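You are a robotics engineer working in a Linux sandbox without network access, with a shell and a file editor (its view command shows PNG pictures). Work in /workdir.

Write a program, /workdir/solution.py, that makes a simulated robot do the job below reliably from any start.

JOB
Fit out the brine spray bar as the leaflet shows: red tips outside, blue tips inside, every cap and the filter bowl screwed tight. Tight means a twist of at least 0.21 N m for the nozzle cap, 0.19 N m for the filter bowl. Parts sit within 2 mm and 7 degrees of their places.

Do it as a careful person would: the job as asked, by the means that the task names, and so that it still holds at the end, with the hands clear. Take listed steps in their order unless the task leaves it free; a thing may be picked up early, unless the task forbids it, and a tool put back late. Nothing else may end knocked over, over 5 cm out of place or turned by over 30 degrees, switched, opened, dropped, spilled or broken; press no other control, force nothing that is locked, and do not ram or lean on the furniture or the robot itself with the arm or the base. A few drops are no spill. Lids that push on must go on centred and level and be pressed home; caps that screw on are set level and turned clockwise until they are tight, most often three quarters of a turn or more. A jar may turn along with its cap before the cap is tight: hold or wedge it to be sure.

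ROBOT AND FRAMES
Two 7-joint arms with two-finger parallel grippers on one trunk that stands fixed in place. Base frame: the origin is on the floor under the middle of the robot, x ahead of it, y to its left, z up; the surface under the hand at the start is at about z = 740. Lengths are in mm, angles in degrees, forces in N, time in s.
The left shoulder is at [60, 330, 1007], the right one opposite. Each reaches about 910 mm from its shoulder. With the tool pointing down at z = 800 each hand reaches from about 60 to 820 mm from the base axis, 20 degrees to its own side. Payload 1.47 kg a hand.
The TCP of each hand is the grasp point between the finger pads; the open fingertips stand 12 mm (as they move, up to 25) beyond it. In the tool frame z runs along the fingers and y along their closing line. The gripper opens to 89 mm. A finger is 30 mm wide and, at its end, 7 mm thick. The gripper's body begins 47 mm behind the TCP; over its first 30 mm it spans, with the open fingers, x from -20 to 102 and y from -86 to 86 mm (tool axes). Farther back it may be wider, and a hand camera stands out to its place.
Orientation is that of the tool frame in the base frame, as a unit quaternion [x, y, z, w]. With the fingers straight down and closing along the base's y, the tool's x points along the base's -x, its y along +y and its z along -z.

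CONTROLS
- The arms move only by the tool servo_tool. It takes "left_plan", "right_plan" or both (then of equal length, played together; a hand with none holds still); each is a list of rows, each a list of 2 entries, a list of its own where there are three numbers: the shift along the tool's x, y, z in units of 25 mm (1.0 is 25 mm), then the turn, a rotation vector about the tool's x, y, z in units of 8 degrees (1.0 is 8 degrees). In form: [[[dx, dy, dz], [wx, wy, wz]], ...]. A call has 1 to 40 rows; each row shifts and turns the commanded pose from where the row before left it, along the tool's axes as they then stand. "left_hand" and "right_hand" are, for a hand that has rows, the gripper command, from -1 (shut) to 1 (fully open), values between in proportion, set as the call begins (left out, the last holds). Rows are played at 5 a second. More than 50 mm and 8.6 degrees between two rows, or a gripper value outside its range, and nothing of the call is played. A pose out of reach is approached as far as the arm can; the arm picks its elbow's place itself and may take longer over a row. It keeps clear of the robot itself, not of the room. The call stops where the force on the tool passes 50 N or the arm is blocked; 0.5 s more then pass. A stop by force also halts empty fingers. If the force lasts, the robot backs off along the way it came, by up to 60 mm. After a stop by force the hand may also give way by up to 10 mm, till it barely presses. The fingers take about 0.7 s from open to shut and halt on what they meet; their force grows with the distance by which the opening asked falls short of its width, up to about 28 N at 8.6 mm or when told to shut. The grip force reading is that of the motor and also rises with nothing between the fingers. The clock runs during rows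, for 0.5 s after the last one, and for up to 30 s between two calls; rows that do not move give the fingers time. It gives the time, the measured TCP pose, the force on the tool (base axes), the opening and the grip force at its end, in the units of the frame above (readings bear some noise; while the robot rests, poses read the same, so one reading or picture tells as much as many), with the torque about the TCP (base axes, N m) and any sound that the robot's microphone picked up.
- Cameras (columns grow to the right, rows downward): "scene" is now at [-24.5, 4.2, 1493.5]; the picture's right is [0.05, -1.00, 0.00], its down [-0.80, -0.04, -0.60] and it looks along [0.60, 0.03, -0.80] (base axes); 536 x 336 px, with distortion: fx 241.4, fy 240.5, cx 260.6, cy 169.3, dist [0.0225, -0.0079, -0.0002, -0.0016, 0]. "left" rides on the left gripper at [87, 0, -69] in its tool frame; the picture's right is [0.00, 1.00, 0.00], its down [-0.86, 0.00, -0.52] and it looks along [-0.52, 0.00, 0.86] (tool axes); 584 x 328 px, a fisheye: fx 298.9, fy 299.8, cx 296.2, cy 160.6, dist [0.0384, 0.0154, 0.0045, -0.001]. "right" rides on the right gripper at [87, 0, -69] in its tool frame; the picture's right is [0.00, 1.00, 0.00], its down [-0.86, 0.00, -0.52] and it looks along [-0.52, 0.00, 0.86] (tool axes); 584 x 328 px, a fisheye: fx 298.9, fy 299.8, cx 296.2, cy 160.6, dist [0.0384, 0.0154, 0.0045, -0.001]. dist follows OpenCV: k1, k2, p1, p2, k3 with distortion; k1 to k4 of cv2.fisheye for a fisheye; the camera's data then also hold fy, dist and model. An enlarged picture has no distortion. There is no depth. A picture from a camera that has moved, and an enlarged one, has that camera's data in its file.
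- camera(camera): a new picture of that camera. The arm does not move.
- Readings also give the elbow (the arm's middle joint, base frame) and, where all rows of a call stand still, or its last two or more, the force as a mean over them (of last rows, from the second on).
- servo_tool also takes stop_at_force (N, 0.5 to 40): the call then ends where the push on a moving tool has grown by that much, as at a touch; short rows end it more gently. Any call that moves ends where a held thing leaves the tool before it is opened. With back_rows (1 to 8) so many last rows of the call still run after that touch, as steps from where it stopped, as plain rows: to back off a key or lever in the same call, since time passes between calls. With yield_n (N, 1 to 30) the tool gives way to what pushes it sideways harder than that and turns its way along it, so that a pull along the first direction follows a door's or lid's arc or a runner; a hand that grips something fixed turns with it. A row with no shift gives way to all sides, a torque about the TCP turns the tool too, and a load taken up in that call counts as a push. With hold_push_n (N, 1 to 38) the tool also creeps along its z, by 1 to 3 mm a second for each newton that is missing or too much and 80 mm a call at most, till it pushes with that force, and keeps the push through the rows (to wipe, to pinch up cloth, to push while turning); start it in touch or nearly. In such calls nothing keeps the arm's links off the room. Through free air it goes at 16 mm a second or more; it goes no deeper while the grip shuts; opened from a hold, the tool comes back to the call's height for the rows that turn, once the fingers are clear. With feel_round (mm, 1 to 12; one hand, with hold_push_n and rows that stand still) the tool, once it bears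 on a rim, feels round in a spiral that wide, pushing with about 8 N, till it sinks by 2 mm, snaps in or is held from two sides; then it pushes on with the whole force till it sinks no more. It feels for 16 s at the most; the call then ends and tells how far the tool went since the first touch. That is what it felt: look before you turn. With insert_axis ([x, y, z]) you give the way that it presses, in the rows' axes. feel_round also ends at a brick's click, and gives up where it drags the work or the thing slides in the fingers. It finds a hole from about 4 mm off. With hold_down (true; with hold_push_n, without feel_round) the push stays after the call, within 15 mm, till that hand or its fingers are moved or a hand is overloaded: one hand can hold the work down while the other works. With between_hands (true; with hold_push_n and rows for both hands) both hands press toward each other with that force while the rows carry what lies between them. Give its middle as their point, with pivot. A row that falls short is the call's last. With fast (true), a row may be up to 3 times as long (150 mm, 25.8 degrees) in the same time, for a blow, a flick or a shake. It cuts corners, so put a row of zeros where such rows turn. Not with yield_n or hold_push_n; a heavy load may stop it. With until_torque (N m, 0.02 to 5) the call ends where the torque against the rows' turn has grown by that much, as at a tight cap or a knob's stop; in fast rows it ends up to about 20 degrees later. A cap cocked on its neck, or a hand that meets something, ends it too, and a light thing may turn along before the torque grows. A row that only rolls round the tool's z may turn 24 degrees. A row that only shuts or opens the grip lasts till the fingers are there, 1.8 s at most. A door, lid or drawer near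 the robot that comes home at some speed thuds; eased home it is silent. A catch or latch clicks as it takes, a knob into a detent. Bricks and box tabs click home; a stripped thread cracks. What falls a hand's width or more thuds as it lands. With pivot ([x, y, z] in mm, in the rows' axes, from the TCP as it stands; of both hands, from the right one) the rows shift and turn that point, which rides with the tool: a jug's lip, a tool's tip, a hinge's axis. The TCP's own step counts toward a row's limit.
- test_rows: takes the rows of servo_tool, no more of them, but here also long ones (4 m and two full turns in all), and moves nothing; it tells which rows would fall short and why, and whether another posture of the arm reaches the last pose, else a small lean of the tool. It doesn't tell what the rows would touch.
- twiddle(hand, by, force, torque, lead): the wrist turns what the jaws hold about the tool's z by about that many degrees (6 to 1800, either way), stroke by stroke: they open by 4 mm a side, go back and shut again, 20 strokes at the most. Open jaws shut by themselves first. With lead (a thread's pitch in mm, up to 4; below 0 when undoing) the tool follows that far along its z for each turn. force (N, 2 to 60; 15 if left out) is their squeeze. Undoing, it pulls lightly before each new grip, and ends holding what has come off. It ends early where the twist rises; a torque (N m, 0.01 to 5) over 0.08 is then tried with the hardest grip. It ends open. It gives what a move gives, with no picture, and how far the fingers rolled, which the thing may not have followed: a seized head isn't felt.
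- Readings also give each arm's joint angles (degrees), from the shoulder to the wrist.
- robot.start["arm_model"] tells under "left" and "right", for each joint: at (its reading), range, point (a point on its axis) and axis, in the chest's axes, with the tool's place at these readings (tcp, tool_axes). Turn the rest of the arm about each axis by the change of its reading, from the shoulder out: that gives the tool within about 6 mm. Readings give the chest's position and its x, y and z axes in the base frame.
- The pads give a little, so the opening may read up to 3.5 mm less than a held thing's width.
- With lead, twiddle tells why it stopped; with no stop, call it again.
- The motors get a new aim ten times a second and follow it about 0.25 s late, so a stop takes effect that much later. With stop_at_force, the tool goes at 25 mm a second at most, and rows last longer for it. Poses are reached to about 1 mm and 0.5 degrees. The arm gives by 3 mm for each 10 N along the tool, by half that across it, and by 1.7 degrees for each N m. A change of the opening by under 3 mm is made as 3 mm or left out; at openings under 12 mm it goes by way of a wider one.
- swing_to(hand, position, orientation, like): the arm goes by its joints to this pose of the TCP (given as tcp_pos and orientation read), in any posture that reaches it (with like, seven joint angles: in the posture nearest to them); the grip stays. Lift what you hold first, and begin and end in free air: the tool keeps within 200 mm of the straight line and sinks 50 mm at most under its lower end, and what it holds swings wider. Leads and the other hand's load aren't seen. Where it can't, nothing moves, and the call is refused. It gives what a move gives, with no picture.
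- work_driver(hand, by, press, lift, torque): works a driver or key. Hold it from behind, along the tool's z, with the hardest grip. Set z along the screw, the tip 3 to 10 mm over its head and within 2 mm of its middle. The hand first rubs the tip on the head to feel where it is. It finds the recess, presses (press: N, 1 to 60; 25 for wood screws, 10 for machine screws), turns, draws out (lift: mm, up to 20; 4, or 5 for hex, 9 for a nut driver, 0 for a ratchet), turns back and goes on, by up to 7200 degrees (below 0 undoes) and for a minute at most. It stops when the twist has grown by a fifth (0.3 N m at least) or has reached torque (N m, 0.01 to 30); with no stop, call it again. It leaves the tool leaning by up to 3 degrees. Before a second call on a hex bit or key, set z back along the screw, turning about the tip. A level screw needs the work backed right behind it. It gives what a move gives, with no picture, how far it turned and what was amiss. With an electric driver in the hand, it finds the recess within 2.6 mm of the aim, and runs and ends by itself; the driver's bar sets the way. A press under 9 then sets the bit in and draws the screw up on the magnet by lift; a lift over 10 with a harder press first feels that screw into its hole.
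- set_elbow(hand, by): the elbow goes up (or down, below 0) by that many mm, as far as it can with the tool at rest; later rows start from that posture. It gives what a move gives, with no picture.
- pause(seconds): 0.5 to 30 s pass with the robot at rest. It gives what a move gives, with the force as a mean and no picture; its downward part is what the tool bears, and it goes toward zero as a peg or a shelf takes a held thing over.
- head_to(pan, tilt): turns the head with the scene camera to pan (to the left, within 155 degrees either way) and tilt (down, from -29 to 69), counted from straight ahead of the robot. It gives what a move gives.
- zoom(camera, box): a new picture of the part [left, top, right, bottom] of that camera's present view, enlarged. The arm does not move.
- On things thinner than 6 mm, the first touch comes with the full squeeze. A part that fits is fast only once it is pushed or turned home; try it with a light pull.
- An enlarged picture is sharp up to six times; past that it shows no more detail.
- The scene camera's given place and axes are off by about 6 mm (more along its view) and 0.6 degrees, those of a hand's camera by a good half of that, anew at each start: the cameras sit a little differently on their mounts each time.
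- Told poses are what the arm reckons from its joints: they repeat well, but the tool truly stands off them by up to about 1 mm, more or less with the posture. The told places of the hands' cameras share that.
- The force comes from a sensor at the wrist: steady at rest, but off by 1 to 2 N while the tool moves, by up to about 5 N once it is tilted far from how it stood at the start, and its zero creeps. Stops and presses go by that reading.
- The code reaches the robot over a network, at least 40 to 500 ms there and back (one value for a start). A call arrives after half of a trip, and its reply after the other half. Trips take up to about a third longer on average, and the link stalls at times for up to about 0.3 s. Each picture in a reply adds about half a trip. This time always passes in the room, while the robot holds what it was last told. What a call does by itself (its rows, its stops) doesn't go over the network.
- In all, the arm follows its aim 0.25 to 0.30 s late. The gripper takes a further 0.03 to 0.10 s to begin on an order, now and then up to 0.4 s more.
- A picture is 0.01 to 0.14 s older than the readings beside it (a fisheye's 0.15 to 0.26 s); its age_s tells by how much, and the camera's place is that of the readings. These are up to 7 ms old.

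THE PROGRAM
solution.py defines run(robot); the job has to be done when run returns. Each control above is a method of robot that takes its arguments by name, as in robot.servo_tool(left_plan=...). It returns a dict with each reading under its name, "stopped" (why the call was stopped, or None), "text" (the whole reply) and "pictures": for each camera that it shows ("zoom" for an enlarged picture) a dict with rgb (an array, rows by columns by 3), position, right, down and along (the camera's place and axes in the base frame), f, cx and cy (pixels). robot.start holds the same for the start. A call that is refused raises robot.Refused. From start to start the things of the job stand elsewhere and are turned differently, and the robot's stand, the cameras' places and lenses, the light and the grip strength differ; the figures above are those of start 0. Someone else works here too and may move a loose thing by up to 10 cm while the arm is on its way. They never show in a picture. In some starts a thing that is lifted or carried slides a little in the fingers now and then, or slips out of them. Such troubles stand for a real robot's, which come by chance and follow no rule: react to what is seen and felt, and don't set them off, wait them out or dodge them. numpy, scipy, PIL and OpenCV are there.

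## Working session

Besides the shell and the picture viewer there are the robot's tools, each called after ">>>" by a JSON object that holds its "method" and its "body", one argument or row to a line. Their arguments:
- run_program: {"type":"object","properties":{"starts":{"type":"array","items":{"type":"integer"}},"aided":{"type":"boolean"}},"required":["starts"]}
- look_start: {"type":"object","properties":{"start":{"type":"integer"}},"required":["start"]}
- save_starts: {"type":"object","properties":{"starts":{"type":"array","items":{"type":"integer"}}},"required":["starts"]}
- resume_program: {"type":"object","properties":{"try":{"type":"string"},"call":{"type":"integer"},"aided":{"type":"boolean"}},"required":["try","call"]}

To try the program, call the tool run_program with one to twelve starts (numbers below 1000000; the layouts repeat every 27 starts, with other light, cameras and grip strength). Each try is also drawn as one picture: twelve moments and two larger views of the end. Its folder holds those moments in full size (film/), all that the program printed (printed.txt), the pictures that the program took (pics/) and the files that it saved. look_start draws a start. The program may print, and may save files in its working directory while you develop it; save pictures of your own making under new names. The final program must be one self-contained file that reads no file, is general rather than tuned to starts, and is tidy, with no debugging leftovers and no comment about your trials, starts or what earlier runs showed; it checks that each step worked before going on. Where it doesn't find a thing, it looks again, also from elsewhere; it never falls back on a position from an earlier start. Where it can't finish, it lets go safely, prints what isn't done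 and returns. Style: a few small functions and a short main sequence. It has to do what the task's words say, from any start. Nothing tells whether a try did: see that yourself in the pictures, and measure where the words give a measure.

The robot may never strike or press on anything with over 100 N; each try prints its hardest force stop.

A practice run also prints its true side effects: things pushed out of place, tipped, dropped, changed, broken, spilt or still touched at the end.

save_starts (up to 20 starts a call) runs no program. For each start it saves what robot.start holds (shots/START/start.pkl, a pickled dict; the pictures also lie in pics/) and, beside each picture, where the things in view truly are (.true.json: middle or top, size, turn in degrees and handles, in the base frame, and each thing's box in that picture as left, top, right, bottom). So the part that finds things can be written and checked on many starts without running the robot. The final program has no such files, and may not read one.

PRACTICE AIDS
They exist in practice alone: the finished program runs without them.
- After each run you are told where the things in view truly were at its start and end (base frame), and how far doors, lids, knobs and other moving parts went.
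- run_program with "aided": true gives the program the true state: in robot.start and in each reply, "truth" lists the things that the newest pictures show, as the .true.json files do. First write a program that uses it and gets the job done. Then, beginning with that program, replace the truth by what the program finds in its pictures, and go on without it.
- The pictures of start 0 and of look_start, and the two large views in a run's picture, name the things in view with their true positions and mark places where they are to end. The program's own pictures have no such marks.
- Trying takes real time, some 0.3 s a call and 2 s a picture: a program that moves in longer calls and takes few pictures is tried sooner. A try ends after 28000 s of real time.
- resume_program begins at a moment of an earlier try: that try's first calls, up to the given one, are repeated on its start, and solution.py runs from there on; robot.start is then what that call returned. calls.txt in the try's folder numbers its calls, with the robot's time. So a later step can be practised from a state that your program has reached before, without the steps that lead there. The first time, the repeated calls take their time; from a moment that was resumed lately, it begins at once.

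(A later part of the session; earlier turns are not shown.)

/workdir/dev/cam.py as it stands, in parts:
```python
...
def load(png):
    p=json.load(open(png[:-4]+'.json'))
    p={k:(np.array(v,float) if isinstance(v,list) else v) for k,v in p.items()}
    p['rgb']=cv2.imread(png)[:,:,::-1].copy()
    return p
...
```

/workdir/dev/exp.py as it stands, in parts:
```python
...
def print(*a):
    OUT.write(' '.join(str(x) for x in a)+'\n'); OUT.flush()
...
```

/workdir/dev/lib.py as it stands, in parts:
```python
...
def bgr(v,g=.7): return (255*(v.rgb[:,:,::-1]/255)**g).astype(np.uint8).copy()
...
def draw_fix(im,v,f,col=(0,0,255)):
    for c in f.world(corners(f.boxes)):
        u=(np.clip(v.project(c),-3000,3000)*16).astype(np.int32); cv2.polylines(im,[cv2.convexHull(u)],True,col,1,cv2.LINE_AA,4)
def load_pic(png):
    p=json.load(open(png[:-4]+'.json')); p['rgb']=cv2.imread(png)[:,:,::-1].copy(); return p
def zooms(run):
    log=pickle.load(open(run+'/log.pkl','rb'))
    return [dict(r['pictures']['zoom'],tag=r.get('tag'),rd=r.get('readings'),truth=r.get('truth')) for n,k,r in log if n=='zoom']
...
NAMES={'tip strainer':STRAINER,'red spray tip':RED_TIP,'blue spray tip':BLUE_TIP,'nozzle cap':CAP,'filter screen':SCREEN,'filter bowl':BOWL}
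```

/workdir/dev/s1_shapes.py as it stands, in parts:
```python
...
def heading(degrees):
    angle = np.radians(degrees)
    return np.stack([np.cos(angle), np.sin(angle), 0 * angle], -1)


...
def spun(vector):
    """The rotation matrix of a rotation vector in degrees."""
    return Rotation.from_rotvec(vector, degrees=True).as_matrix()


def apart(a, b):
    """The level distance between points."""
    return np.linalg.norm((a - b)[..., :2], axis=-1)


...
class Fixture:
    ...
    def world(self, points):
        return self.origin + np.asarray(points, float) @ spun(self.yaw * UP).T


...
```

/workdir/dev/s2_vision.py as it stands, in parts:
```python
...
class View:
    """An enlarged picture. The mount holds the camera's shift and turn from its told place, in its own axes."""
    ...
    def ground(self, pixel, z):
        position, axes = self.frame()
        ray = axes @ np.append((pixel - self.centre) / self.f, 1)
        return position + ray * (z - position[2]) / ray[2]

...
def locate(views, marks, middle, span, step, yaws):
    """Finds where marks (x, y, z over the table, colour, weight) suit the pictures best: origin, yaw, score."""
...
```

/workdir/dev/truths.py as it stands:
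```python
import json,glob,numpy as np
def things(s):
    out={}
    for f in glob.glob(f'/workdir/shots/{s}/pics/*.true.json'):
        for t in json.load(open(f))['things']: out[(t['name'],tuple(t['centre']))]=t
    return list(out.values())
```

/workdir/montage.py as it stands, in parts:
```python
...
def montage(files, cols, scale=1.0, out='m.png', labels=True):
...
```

View /workdir/start0/pics/000_scene.png

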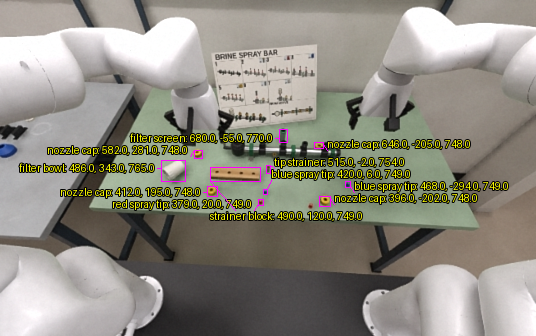

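```bash
cd /workdir; ls runs/014_start12 runs/014_start12/pics runs/004_start0 runs/004_start0/pics; cat montage.py; python3 - <<'E'
import sys; sys.path.insert(0,'dev')
from truths import things
for t in things(0): print(t)
E
cat runs/014_start12/calls.txt
```

```text
runs/004_start0:
calls.txt
film
film.png
log.pkl
pics
printed.txt
solution.py

runs/004_start0/pics:
000_left.json
000_left.png
000_right.json
000_right.png
000_scene.json
000_scene.png
005_zoom.json
005_zoom.png
006_zoom.json
006_zoom.png
010_zoom.json
010_zoom.png
011_zoom.json
011_zoom.png
014_zoom.json
014_zoom.png
018_zoom.json
018_zoom.png
028_zoom.json
028_zoom.png
029_zoom.json
029_zoom.png
032_zoom.json
032_zoom.png
033_zoom.json
033_zoom.png
037_zoom.json
037_zoom.png
038_zoom.json
038_zoom.png
042_zoom.json
042_zoom.png
043_zoom.json
043_zoom.png
047_zoom.json
047_zoom.png
048_zoom.json
048_zoom.png
052_zoom.json
052_zoom.png
053_zoom.json
053_zoom.png
056_zoom.json
056_zoom.png
060_zoom.json
060_zoom.png
064_zoom.json
064_zoom.png
068_zoom.json
068_zoom.png
072_left.json
072_left.png
073_zoom.json
073_zoom.png
074_zoom.json
074_zoom.png
077_zoom.json
077_zoom.png
078_zoom.json
078_zoom.png
083_zoom.json
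083_zoom.png
087_zoom.json
087_zoom.png
091_zoom.json
091_zoom.png
095_zoom.json
095_zoom.png
098_zoom.json
098_zoom.png

runs/014_start12:
calls.txt
film
film.png
out.txt
pics
printed.txt
solution.py

runs/014_start12/pics:
000_left.json
000_left.png
000_right.json
000_right.png
000_scene.json
000_scene.png
001_left.json
001_left.png
002_right.json
002_right.png
006_scene.json
006_scene.png
007_zoom.json
007_zoom.png
008_zoom.json
008_zoom.png
import sys, cv2, numpy as np
def montage(files, cols, scale=1.0, out='m.png', labels=True):
    ims=[cv2.imread(f) if isinstance(f,str) else f for f in files]
    h=max(i.shape[0] for i in ims); w=max(i.shape[1] for i in ims)
    rows=(len(ims)+cols-1)//cols
    M=np.zeros((rows*h,cols*w,3),np.uint8)
    for k,i in enumerate(ims):
        i=i.copy()
        if labels and isinstance(files[k],str): cv2.putText(i,files[k][-34:],(3,12),0,0.4,(0,255,255),1)
        M[k//cols*h:k//cols*h+i.shape[0],k%cols*w:k%cols*w+i.shape[1]]=i
    M=cv2.resize(M,None,fx=scale,fy=scale,interpolation=cv2.INTER_CUBIC if scale>1 else cv2.INTER_AREA)
    cv2.imwrite(out,M)
if __name__=='__main__':
    montage(sys.argv[4:],int(sys.argv[2]),float(sys.argv[3]),sys.argv[1])
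{'name': 'tip strainer', 'centre': [635.0, 181.0, 754.0], 'size': [15.0, 15.0, 28.0], 'yaw': 34.0, 'tilt': 0, 'foot_top_z': [740.0, 768.0], 'box': [292, 210, 303, 228]}
{'name': 'red spray tip', 'centre': [379.0, 20.0, 749.0], 'size': [15.0, 15.0, 18.0], 'yaw': 159.0, 'tilt': 0, 'foot_top_z': [740.0, 758.0], 'box': [149, 31, 167, 45]}
{'name': 'tip strainer', 'centre': [662.0, 4.0, 754.0], 'size': [15.0, 15.0, 28.0], 'yaw': -173.0, 'tilt': 0, 'foot_top_z': [740.0, 768.0], 'box': [181, 221, 192, 239]}
{'name': 'blue spray tip', 'centre': [468.0, -294.0, 749.0], 'size': [15.0, 15.0, 18.0], 'yaw': -24.0, 'tilt': 0, 'foot_top_z': [740.0, 758.0], 'box': [-1, 115, 12, 127]}
{'name': 'tip strainer', 'centre': [580.0, -23.0, 754.0], 'size': [15.0, 15.0, 28.0], 'yaw': -102.0, 'tilt': 3, 'foot_top_z': [740.0, 769.0], 'box': [148, 178, 163, 196]}
{'name': 'blue spray tip', 'centre': [420.0, 6.0, 749.0], 'size': [15.0, 15.0, 18.0], 'yaw': -18.0, 'tilt': 0, 'foot_top_z': [740.0, 758.0], 'box': [145, 65, 161, 81]}
{'name': 'tip strainer', 'centre': [515.0, -2.0, 754.0], 'size': [15.0, 15.0, 28.0], 'yaw': -176.0, 'tilt': 0, 'foot_top_z': [740.0, 768.0], 'box': [150, 138, 166, 157]}
{'name': 'red spray tip', 'centre': [373.0, -152.0, 749.0], 'size': [15.0, 15.0, 18.0], 'yaw': 180.0, 'tilt': 0, 'foot_top_z': [740.0, 758.0], 'box': [38, 43, 56, 58]}
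{'name': 'filter screen', 'centre': [680.0, -55.0, 770.0], 'size': [25.0, 25.0, 60.0], 'yaw': 82.0, 'tilt': 0, 'foot_top_z': [740.0, 800.0]}
{'name': 'nozzle cap', 'centre': [412.0, 195.0, 748.0], 'size': [32.0, 32.0, 16.0], 'yaw': -174.0, 'tilt': 0, 'foot_top_z': [740.0, 756.0], 'box': [297, 46, 327, 77]}
{'name': 'nozzle cap', 'centre': [582.0, 281.0, 748.0], 'size': [32.0, 32.0, 16.0], 'yaw': -59.0, 'tilt': 0, 'foot_top_z': [740.0, 756.0], 'box': [358, 174, 382, 197]}
{'name': 'nozzle cap', 'centre': [646.0, -205.0, 748.0], 'size': [32.0, 32.0, 16.0], 'yaw': 155.0, 'tilt': 0, 'foot_top_z': [740.0, 756.0], 'box': [70, 207, 79, 217]}
{'name': 'nozzle cap', 'centre': [396.0, -202.0, 748.0], 'size': [32.0, 32.0, 16.0], 'yaw': 135.0, 'tilt': 0, 'foot_top_z': [740.0, 756.0], 'box': [14, 57, 41, 86]}
{'name': 'filter bowl', 'centre': [486.0, 343.0, 765.0], 'size': [54.0, 54.0, 68.0], 'yaw': -37.0, 'tilt': 94, 'foot_top_z': [736.0, 795.0], 'box': [398, 93, 466, 161]}
{'name': 'strainer block', 'centre': [490.0, 120.0, 749.0], 'size': [180.0, 44.0, 18.0], 'yaw': -90.0, 'tilt': 0, 'foot_top_z': [740.0, 758.0], 'box': [173, 105, 324, 145]}
1 0.2 s camera
2 0.7 s camera
3 5.5 s servo_tool
4 10.3 s servo_tool
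5 10.7 s camera
6 11.2 s zoom
7 11.7 s zoom
```

```bash
cd /workdir; python3 - <<'E'
import sys; sys.path.insert(0,'dev')
from lib import *
ims=[cv2.imread(f'runs/014_start{s}/pics/007_zoom.png') for s in (12,4,16,14)]
print([i.shape for i in ims])
montage(ims,2,1.3,'v/a.png')
Z=zooms('runs/004_start0')
for i,p in enumerate(Z[:8]): print(i,p['f'],p['rgb'].shape,p['position'],p['along'])
E
```

```text
[ WARN:0@0.325] global loadsave.cpp:275 findDecoder imread_('runs/014_start14/pics/007_zoom.png'): can't open/read file: check file path/integrity
Traceback (most recent call last):
  File "<stdin>", line 4, in <module>
AttributeError: 'NoneType' object has no attribute 'shape'
```

View /workdir/v/a.png

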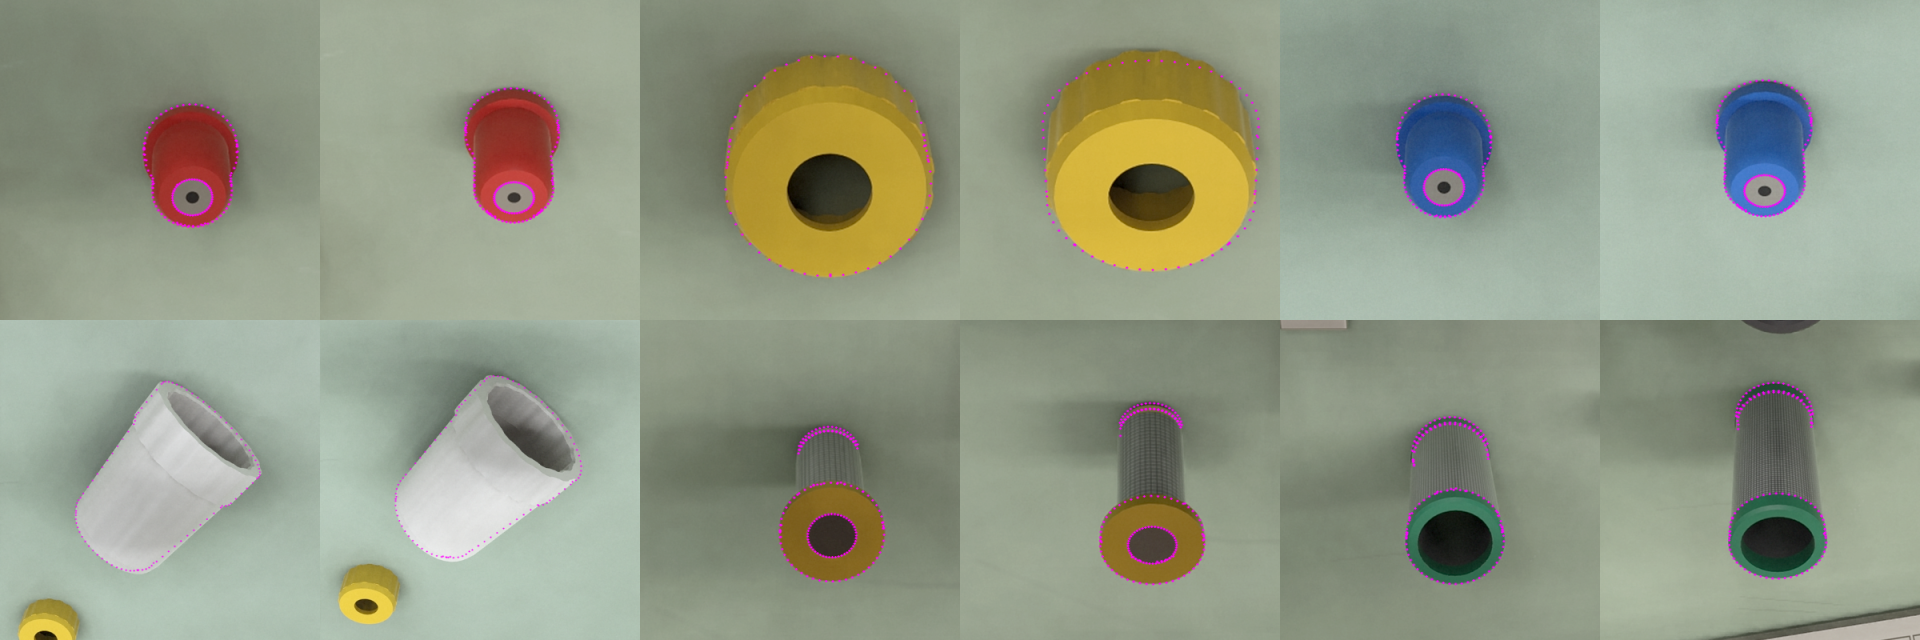

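```bash
cd /workdir; ls runs/014_start14/pics; python3 - <<'E'
import sys; sys.path.insert(0,'dev')
from lib import *
ims=[cv2.imread(sorted(glob.glob(f'runs/014_start{s}/pics/*_zoom.png'))[0]) for s in (12,4,16,14)]
print([i.shape for i in ims])
montage(ims,2,1.3,'v/a.png')
Z=zooms('runs/004_start0')
for i,p in enumerate(Z[:8]): print(i,p['f'],p['rgb'].shape,p['position'],p['along'])
E
```

```text
000_left.json
000_left.png
000_right.json
000_right.png
000_scene.json
000_scene.png
001_left.json
001_left.png
002_right.json
002_right.png
007_scene.json
007_scene.png
008_zoom.json
008_zoom.png
009_zoom.json
009_zoom.png
[(332, 536, 3), (332, 536, 3), (332, 536, 3), (332, 536, 3)]
0 1253.3 (584, 584, 3) [312.3 -60.7 998.7] [ 0.52 -0.   -0.86]
1 1256.9 (584, 584, 3) [312.3 -60.7 998.7] [ 0.52 -0.   -0.86]
2 1360.2 (584, 584, 3) [313.1 -59.6 999.7] [ 0.52  0.   -0.86]
3 1363.0 (584, 584, 3) [313.1 -59.6 999.7] [ 0.52  0.   -0.86]
4 1135.7 (584, 584, 3) [313.1 -59.7 999.7] [ 0.52  0.   -0.86]
5 1135.7 (584, 584, 3) [312.  -59.7 999.5] [ 0.52  0.   -0.86]
6 1530.6 (584, 584, 3) [512.4  26.  929.1] [ 0.51  0.   -0.86]
7 454.4 (584, 584, 3) [512.4  26.  929.1] [ 0.51  0.   -0.86]
```

View /workdir/v/a.png

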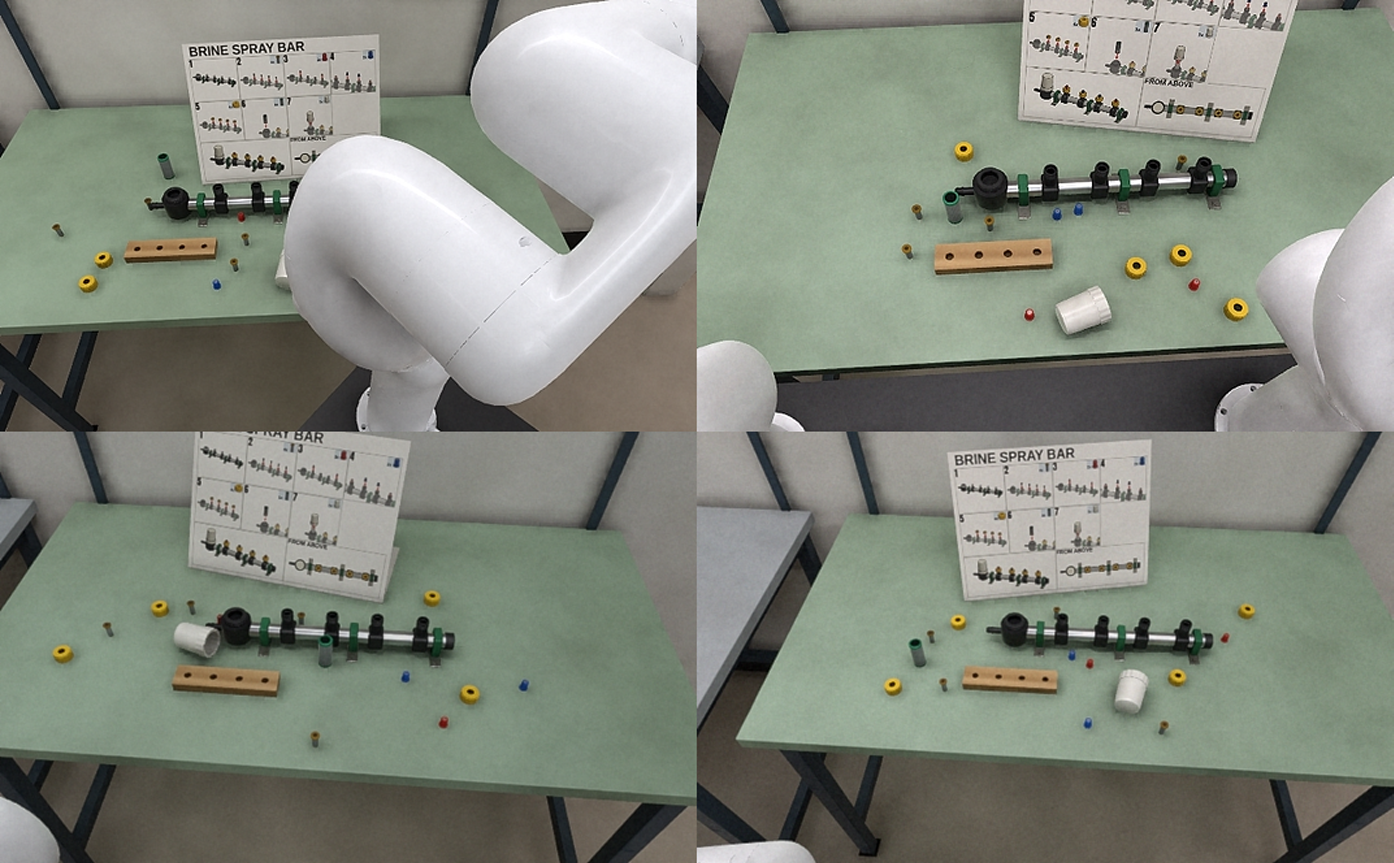

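```bash
cd /workdir; python3 - <<'E'
import sys; sys.path.insert(0,'dev')
from lib import *
from truths import things
for s in range(20):
    S=pickle.load(open(f'shots/{s}/start.pkl','rb')); p=S['pictures']['scene']
    pos=np.array(p['position']); al=np.array(p['along']); g=pos+al*(740-pos[2])/al[2]
    T=things(s); pan=S['head pan, tilt']
    R=spun(-pan[0]*UP)
    P=np.array([R@(np.array(t['centre'])-g) for t in T if t['name'] in NAMES])
    b=[t for t in T if 'block' in t['name']]
    print(s,pan,g[:2].round(),'n',len(P),'fwd',P[:,0].min().round(),P[:,0].max().round(),'left',P[:,1].min().round(),P[:,1].max().round(),'block',(R@(np.array(b[0]['centre'])-g))[:2].round() if b else None, b[0]['yaw']-pan[0] if b else '', 'q7',S['left_joint angles'][6],S['right_joint angles'][6],'z',S['left_tcp_pos'][2],S['right_tcp_pos'][2])
print(S['arm_model']['left'])
E
```

```text
0 [3.1, 53.1] [541.  35.] n 14 fwd -178.0 134.0 left -324.0 311.0 block [-47.  88.] -93.1 q7 -153.8 -162.0 z 1010.5 1013.2
1 [2.1, 52.6] [553.  24.] n 14 fwd -157.0 206.0 left -456.0 314.0 block [-57. 148.] -92.1 q7 -144.7 -141.8 z 1070.7 1040.7
2 [-1.7, 50.5] [601. -21.] n 14 fwd -157.0 153.0 left -372.0 374.0 block [-65. 139.] -88.3 q7 -154.4 -138.2 z 1048.7 1040.7
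3 [-11.9, 53.4] [ 520. -131.] n 14 fwd -193.0 207.0 left -262.0 402.0 block [-71. 190.] -78.1 q7 -138.5 -139.5 z 1073.8 1085.2
4 [-3.6, 61.5] [368. -29.] n 14 fwd -128.0 173.0 left -314.0 180.0 block [-32.  47.] -86.4 q7 -137.4 145.3 z 1022.5 1109.9
5 [1.8, 51.6] [575.  21.] n 14 fwd -145.0 122.0 left -342.0 363.0 block [-32. 100.] -91.8 q7 -152.3 -139.1 z 1071.8 1058.4
6 [1.3, 49.0] [638.  17.] n 13 fwd -142.0 115.0 left -331.0 396.0 block [-46. 104.] -91.3 q7 -139.2 -135.3 z 1116.5 1096.7
7 [-7.5, 54.3] [508. -80.] n 14 fwd -167.0 176.0 left -354.0 384.0 block [-38. 147.] -82.5 q7 -140.6 -156.2 z 1062.0 1035.7
8 [-2.5, 40.3] [897. -45.] n 14 fwd -387.0 -85.0 left -382.0 378.0 block [-314.  151.] -87.5 q7 -151.9 -138.7 z 1023.1 1058.6
9 [2.7, 52.6] [553.  31.] n 14 fwd -125.0 188.0 left -400.0 273.0 block [-8. 89.] -92.7 q7 -138.5 -139.2 z 1086.6 1084.3
10 [8.0, 59.7] [399.  71.] n 14 fwd -146.0 167.0 left -419.0 332.0 block [-38. 156.] -98.0 q7 -159.5 -150.1 z 1032.4 1010.4
11 [6.7, 56.2] [471.  67.] n 14 fwd -154.0 190.0 left -281.0 284.0 block [-18. 105.] -96.7 q7 -154.8 -139.7 z 1063.7 1020.4
12 [-48.0, 50.3] [ 372. -527.] n 13 fwd -98.0 222.0 left -150.0 577.0 block None  q7 -133.1 147.2 z 1104.3 1115.7
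13 [4.5, 53.9] [521.  48.] n 14 fwd -185.0 226.0 left -306.0 331.0 block [-68. 177.] -94.5 q7 -157.3 -138.2 z 1096.9 1077.8
14 [3.0, 52.7] [550.  34.] n 13 fwd -118.0 191.0 left -473.0 260.0 block [-8. 37.] -93.0 q7 -153.8 -139.2 z 1032.9 1092.7
15 [8.9, 54.1] [511.  95.] n 14 fwd -188.0 171.0 left -326.0 230.0 block [-17.  28.] -98.9 q7 155.2 -152.3 z 1049.5 1039.6
16 [4.7, 49.1] [635.  60.] n 14 fwd -160.0 187.0 left -356.0 466.0 block [-32. 163.] -94.7 q7 152.4 -141.5 z 1091.7 1078.6
17 [-2.2, 57.2] [452. -21.] n 14 fwd -140.0 200.0 left -328.0 305.0 block [-16.  90.] -87.8 q7 -152.6 -139.4 z 1029.3 1016.0
18 [-4.3, 54.4] [510. -47.] n 14 fwd -138.0 144.0 left -320.0 328.0 block [-29. 115.] -85.7 q7 -139.1 -142.6 z 1105.4 1012.6
19 [-2.7, 58.7] [421. -25.] n 14 fwd -153.0 159.0 left -258.0 340.0 block [-40. 193.] -87.3 q7 -138.4 -139.0 z 1076.1 1057.1
{'at': [61.23, -24.76, -22.93, 120.85, -9.46, 82.26, -138.43], 'range': [[-175.0, 175.0], [-116.0, 118.0], [-175.0, 175.0], [-3.0, 181.0], [-175.0, 175.0], [-95.0, 178.0], [-175.0, 175.0]], 'point': [[60.0, 330.0, 0.0], [60.0, 330.0, 0.0], [0.9, 437.6, 266.1], [40.0, 408.9, 286.3], [310.3, 186.8, 316.0], [310.3, 186.8, 316.0], [367.2, 136.4, 219.0]], 'axis': [[0.0, 0.0, -1.0], [0.8766, 0.4812, 0.0], [0.2016, -0.3672, -0.908], [0.6371, 0.7533, -0.1632], [-0.742, 0.6567, 0.1345], [0.6627, 0.7489, -0.0004], [0.0002, 0.0003, 1.0]], 'slides': [False, False, False, False, False, False, False], 'tcp': [367.2, 136.3, 69.2], 'tool_axes': [[-1.0, -0.0011, 0.0002], [-0.0011, 1.0, -0.0003], [-0.0002, -0.0003, -1.0]]}
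```

```bash
cd /workdir; cat > dev/t2.py <<'E'
from lib import *
ims=[]
for s in (12,4,16,14):
    p=load_pic(sorted(glob.glob(f'runs/014_start{s}/pics/*_zoom.png'))[0]); v=View(p,np.zeros(6)); t=time.time()
    c=v.ground(v.centre,TABLE)
    o,y,sc=locate([v],BAR_MARKS,c,600,5,np.arange(0,360,3)); print(s,o,y,sc,time.time()-t)
    o,y,sc=locate([v],BAR_MARKS,o,20,1.5,y+np.arange(-3,3.1,.5)); print(o,y,sc)
    bar=Fixture(BAR,o,y); im=bgr(v); draw_fix(im,v,bar)
    for B,M,yy in ((BLOCK,BLOCK_MARKS,np.arange(0,180,3)),(LEAFLET,LEAFLET_MARKS,y+np.arange(-30,31,3))):
        o2,y2,sc=locate([v],M,bar.world([150,0,0]),400,5,yy); o2,y2,sc=locate([v],M,o2,20,1.5,y2+np.arange(-3,3.1,.5)); print('  ',o2,y2,sc); draw_fix(im,v,Fixture(B[:2],o2,y2))
    ims.append(im)
montage(ims,2,1.3,'v/a.png')
E
python3 dev/t2.py
```

```text
12 [ 352.07 -222.01  740.  ] 45 0.4448094 0.17215776443481445
[ 358.07 -223.51  740.  ] 44.5 0.46572986
   [ 604.56 -298.37  740.  ] 45.0 0.6738548874855042
   [ 125.06 -437.87  740.  ] 14.5 0.24530981
4 [458.48  25.69 740.  ] 270 0.8374765 0.14360904693603516
[464.48  28.69 740.  ] 268.5 0.97851676
   [352.05  25.25 740.  ] 90.0 0.8228527307510376
   [ 592.05 -234.75  740.  ] 260.0 0.9984778
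16 [724.86 240.13 740.  ] 267 0.83860236 0.12238121032714844
[727.86 241.63 740.  ] 266.0 0.9779734
   [606.9  249.49 740.  ] 90.0 0.6206179261207581
   [887.4  175.99 740.  ] 259.5 0.8661394
14 [649.95  68.77 740.  ] 267 0.7541186 0.12681961059570312
[645.45  70.27 740.  ] 269.5 0.849865
   [538.64  68.27 740.  ] 90.0 0.7721133232116699
   [797.64 -19.73 740.  ] 280.5 0.99692124
```

View /workdir/v/a.png

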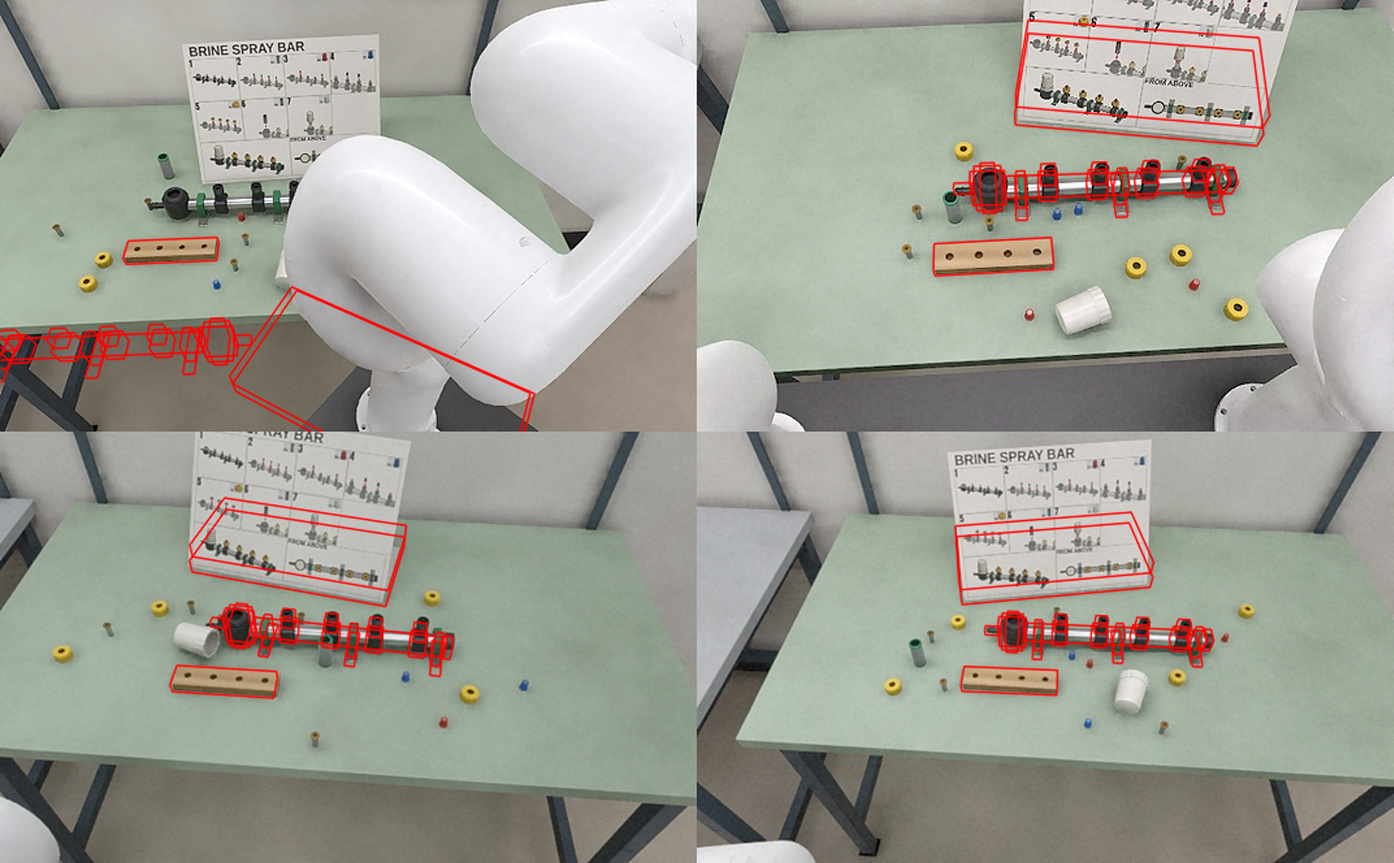

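```bash
cd /workdir; sed -n 1,200p dev/metro.py | grep -n -A14 "def coarse"; python3 - <<'E'
import sys; sys.path.insert(0,'dev')
from lib import *
ims=[]
for s in (0,7,11,5):
    Z=zooms(f'runs/008_start{s}')
    for p in Z[0:24:5]:
        v=View(p,np.zeros(6)); ims.append(bgr(v,.5))
print(p['f'],p['position'],p['rd']['right_tcp_pos'])
montage(ims,5,.5,'v/a.png')
E
```

```text
12:def coarse(p,c,r,span=8):
13-    res=0.1; n=int((r+span)/res); g=np.arange(-n,n+1)*res
14-    X,Y=np.meshgrid(g,g); im=sample(gray(p),project(p,np.stack([X,Y,0*X],-1)+c))
15-    m=int((r+1)/res); k=np.arange(-m,m+1)*res; d=np.hypot(*np.meshgrid(k,k))-r
16-    T=(d*np.exp(-d*d/2/0.25**2)).astype(np.float32); T-=np.abs(T)*T.sum()/np.abs(T).sum()
17-    im=np.minimum(im,np.log(75)).astype(np.float32); T=T.astype(np.float32)
18-    s=cv2.matchTemplate(im,T,cv2.TM_CCORR); j,i=np.unravel_index(s.argmax(),s.shape)
19-    return c+[(i+m-n)*res,(j+m-n)*res,0]
20-def edges(p,c,r,sign,span=0.6,n=48,a0=0,a1=2*np.pi):
21-    a=np.linspace(a0,a1,n*5,endpoint=False); d=np.arange(-span,span+.01,0.025)
22-    P=ring(c,(r+d)[:,None],a[None,:]); im=sample(gray(p),project(p,P)).reshape(len(d),n,5).mean(2)
23-    g=sign*gaussian_filter1d(im,3,axis=0,order=1,mode='nearest'); k=g.argmax(0)
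24-    am=a.reshape(n,5).mean(1); ok=(k>2)&(k<len(d)-3)&(g.max(0)>0.006)
25-    return project(p,ring(c,r+d[k],am))[ok]
26-def corrected(p,x):
1693.2 [640.2 -68.7 960.5] [653.5, -154.6, 891.5]
```

View /workdir/v/a.png

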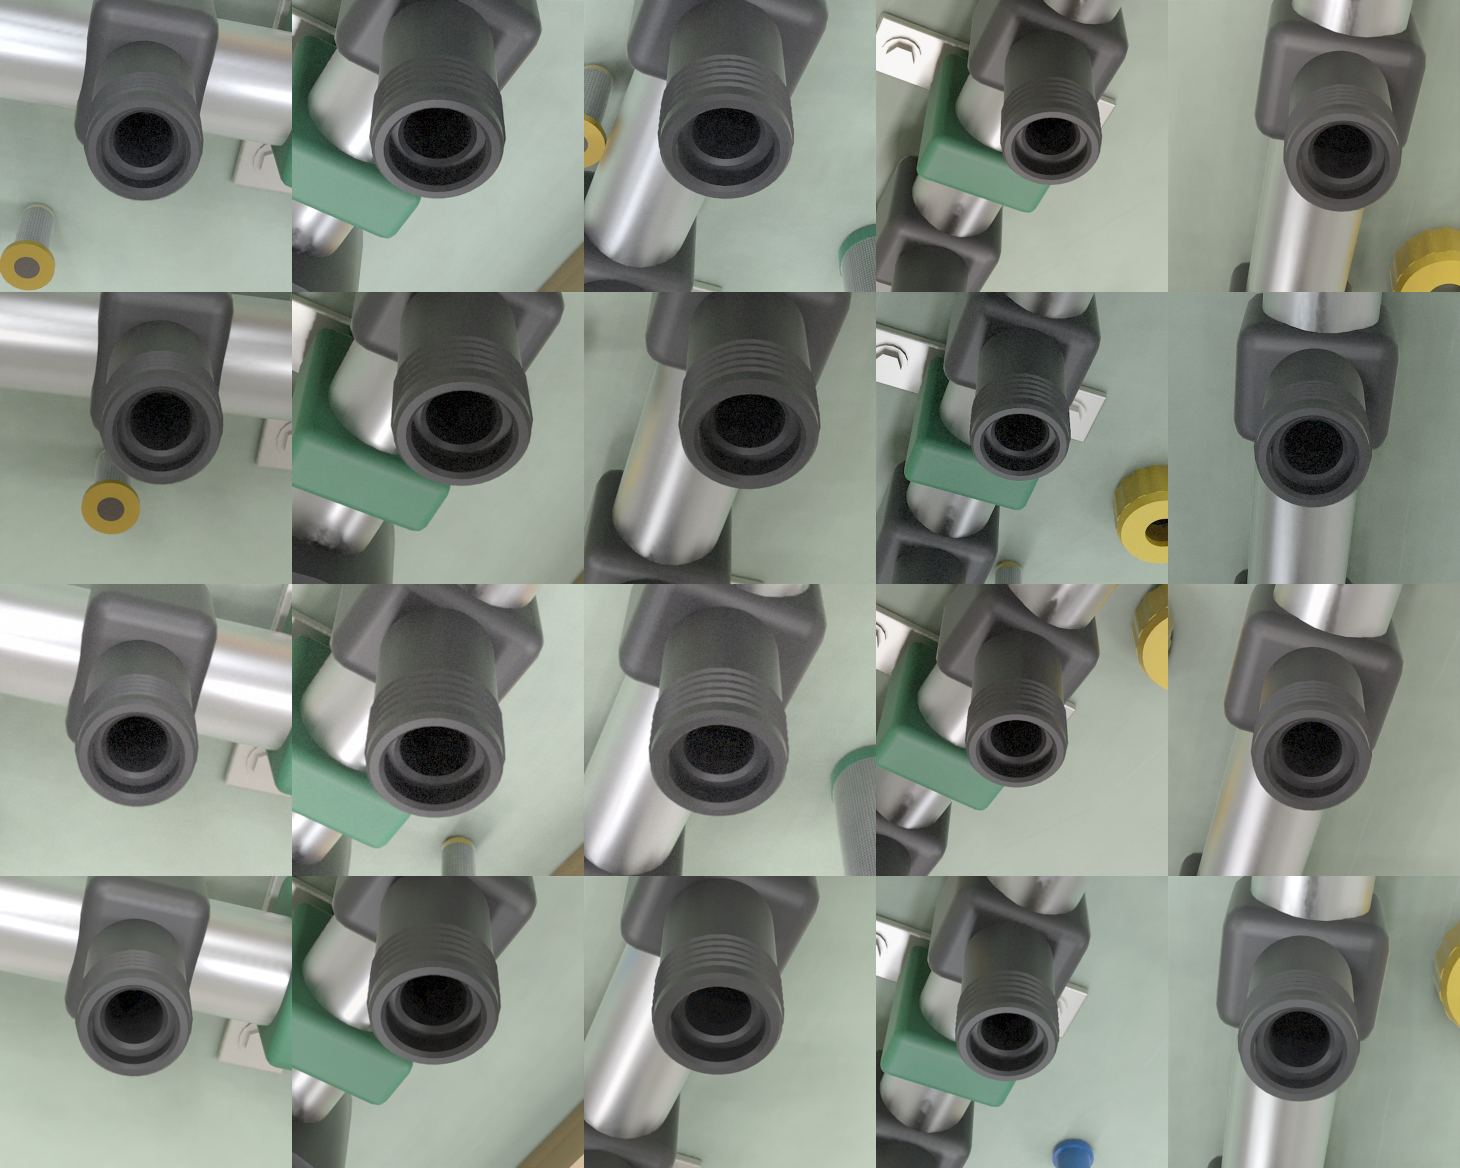

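```bash
cd /workdir; python3 - <<'E'
import sys; sys.path.insert(0,'dev')
from lib import *
from truths import things
for s in range(20):
    b=[t for t in things(s) if 'block' in t['name']]
    if not b: b=[dict(centre=[600,-295,749],yaw=-135)]
    b=b[0]; U=heading(b['yaw']); O=np.array(b['centre'])+110*heading(b['yaw']+90)
    print(s,O[:2].round(),[(int(apart(O+u*U,np.array([60,330,0]))),int(apart(O+u*U,np.array([60,-330,0])))) for u in (0,)+NOZZLES])
S=pickle.load(open(f'shots/0/start.pkl','rb')); print([k for k in S]); print({k:v for k,v in S['pictures']['left'].items() if k!='rgb'})
E
```

```text
0 [600. 120.] [(579, 702), (620, 646), (663, 605), (712, 574), (767, 552)]
1 [600. 170.] [(563, 735), (597, 675), (635, 630), (681, 592), (732, 564)]
2 [650. 120.] [(626, 742), (664, 688), (704, 650), (751, 621), (803, 601)]
3 [600.  70.] [(599, 672), (646, 620), (693, 585), (746, 559), (803, 543)]
4 [450.  20.] [(498, 524), (562, 465), (622, 427), (686, 401), (753, 390)]
5 [650. 120.] [(626, 742), (664, 688), (704, 650), (751, 621), (803, 601)]
6 [700. 120.] [(673, 782), (708, 731), (746, 696), (791, 669), (840, 650)]
7 [600.  70.] [(599, 672), (646, 620), (693, 585), (746, 559), (803, 543)]
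8 [700. 120.] [(673, 782), (708, 731), (746, 696), (791, 669), (840, 650)]
9 [650. 120.] [(626, 742), (664, 688), (704, 650), (751, 621), (803, 601)]
10 [450. 220.] [(405, 674), (440, 599), (483, 541), (534, 489), (591, 445)]
11 [550. 170.] [(515, 700), (552, 635), (593, 587), (642, 547), (696, 517)]
12 [ 678. -373.] [(935, 619), (946, 561), (962, 521), (985, 491), (1013, 472)]
13 [550. 220.] [(502, 736), (531, 668), (566, 617), (611, 571), (661, 535)]
14 [650.  70.] [(644, 712), (688, 664), (733, 631), (783, 607), (837, 593)]
15 [600. 120.] [(579, 702), (620, 646), (663, 605), (712, 574), (767, 552)]
16 [700. 220.] [(649, 843), (672, 785), (700, 741), (736, 704), (779, 675)]
17 [550.  70.] [(554, 632), (605, 577), (655, 539), (710, 511), (770, 494)]
18 [600.  70.] [(599, 672), (646, 620), (693, 585), (746, 559), (803, 543)]
19 [500. 170.] [(468, 666), (508, 598), (553, 547), (604, 503), (662, 469)]
['stopped', 'text', 'time_s', 'left_tcp_pos', 'left_orientation', 'left_force', 'left_torque', 'left_width', 'left_grip_force', 'left_joint angles', 'left_elbow', 'right_tcp_pos', 'right_orientation', 'right_force', 'right_torque', 'right_width', 'right_grip_force', 'right_joint angles', 'right_elbow', 'chest position', 'chest axes', 'head pan, tilt', 'pictures', 'arm_model']
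{'position': array([ 339.8,  177.7, 1080.3]), 'right': array([-0.,  1., -0.]), 'down': array([0.86, 0.  , 0.52]), 'along': array([ 0.52, -0.  , -0.86]), 'f': 298.9, 'cx': 296.2, 'cy': 160.6, 'fy': 299.8, 'dist': array([ 0.04,  0.02,  0.  , -0.  ]), 'model': 'fisheye', 'age_s': 0.23}
```

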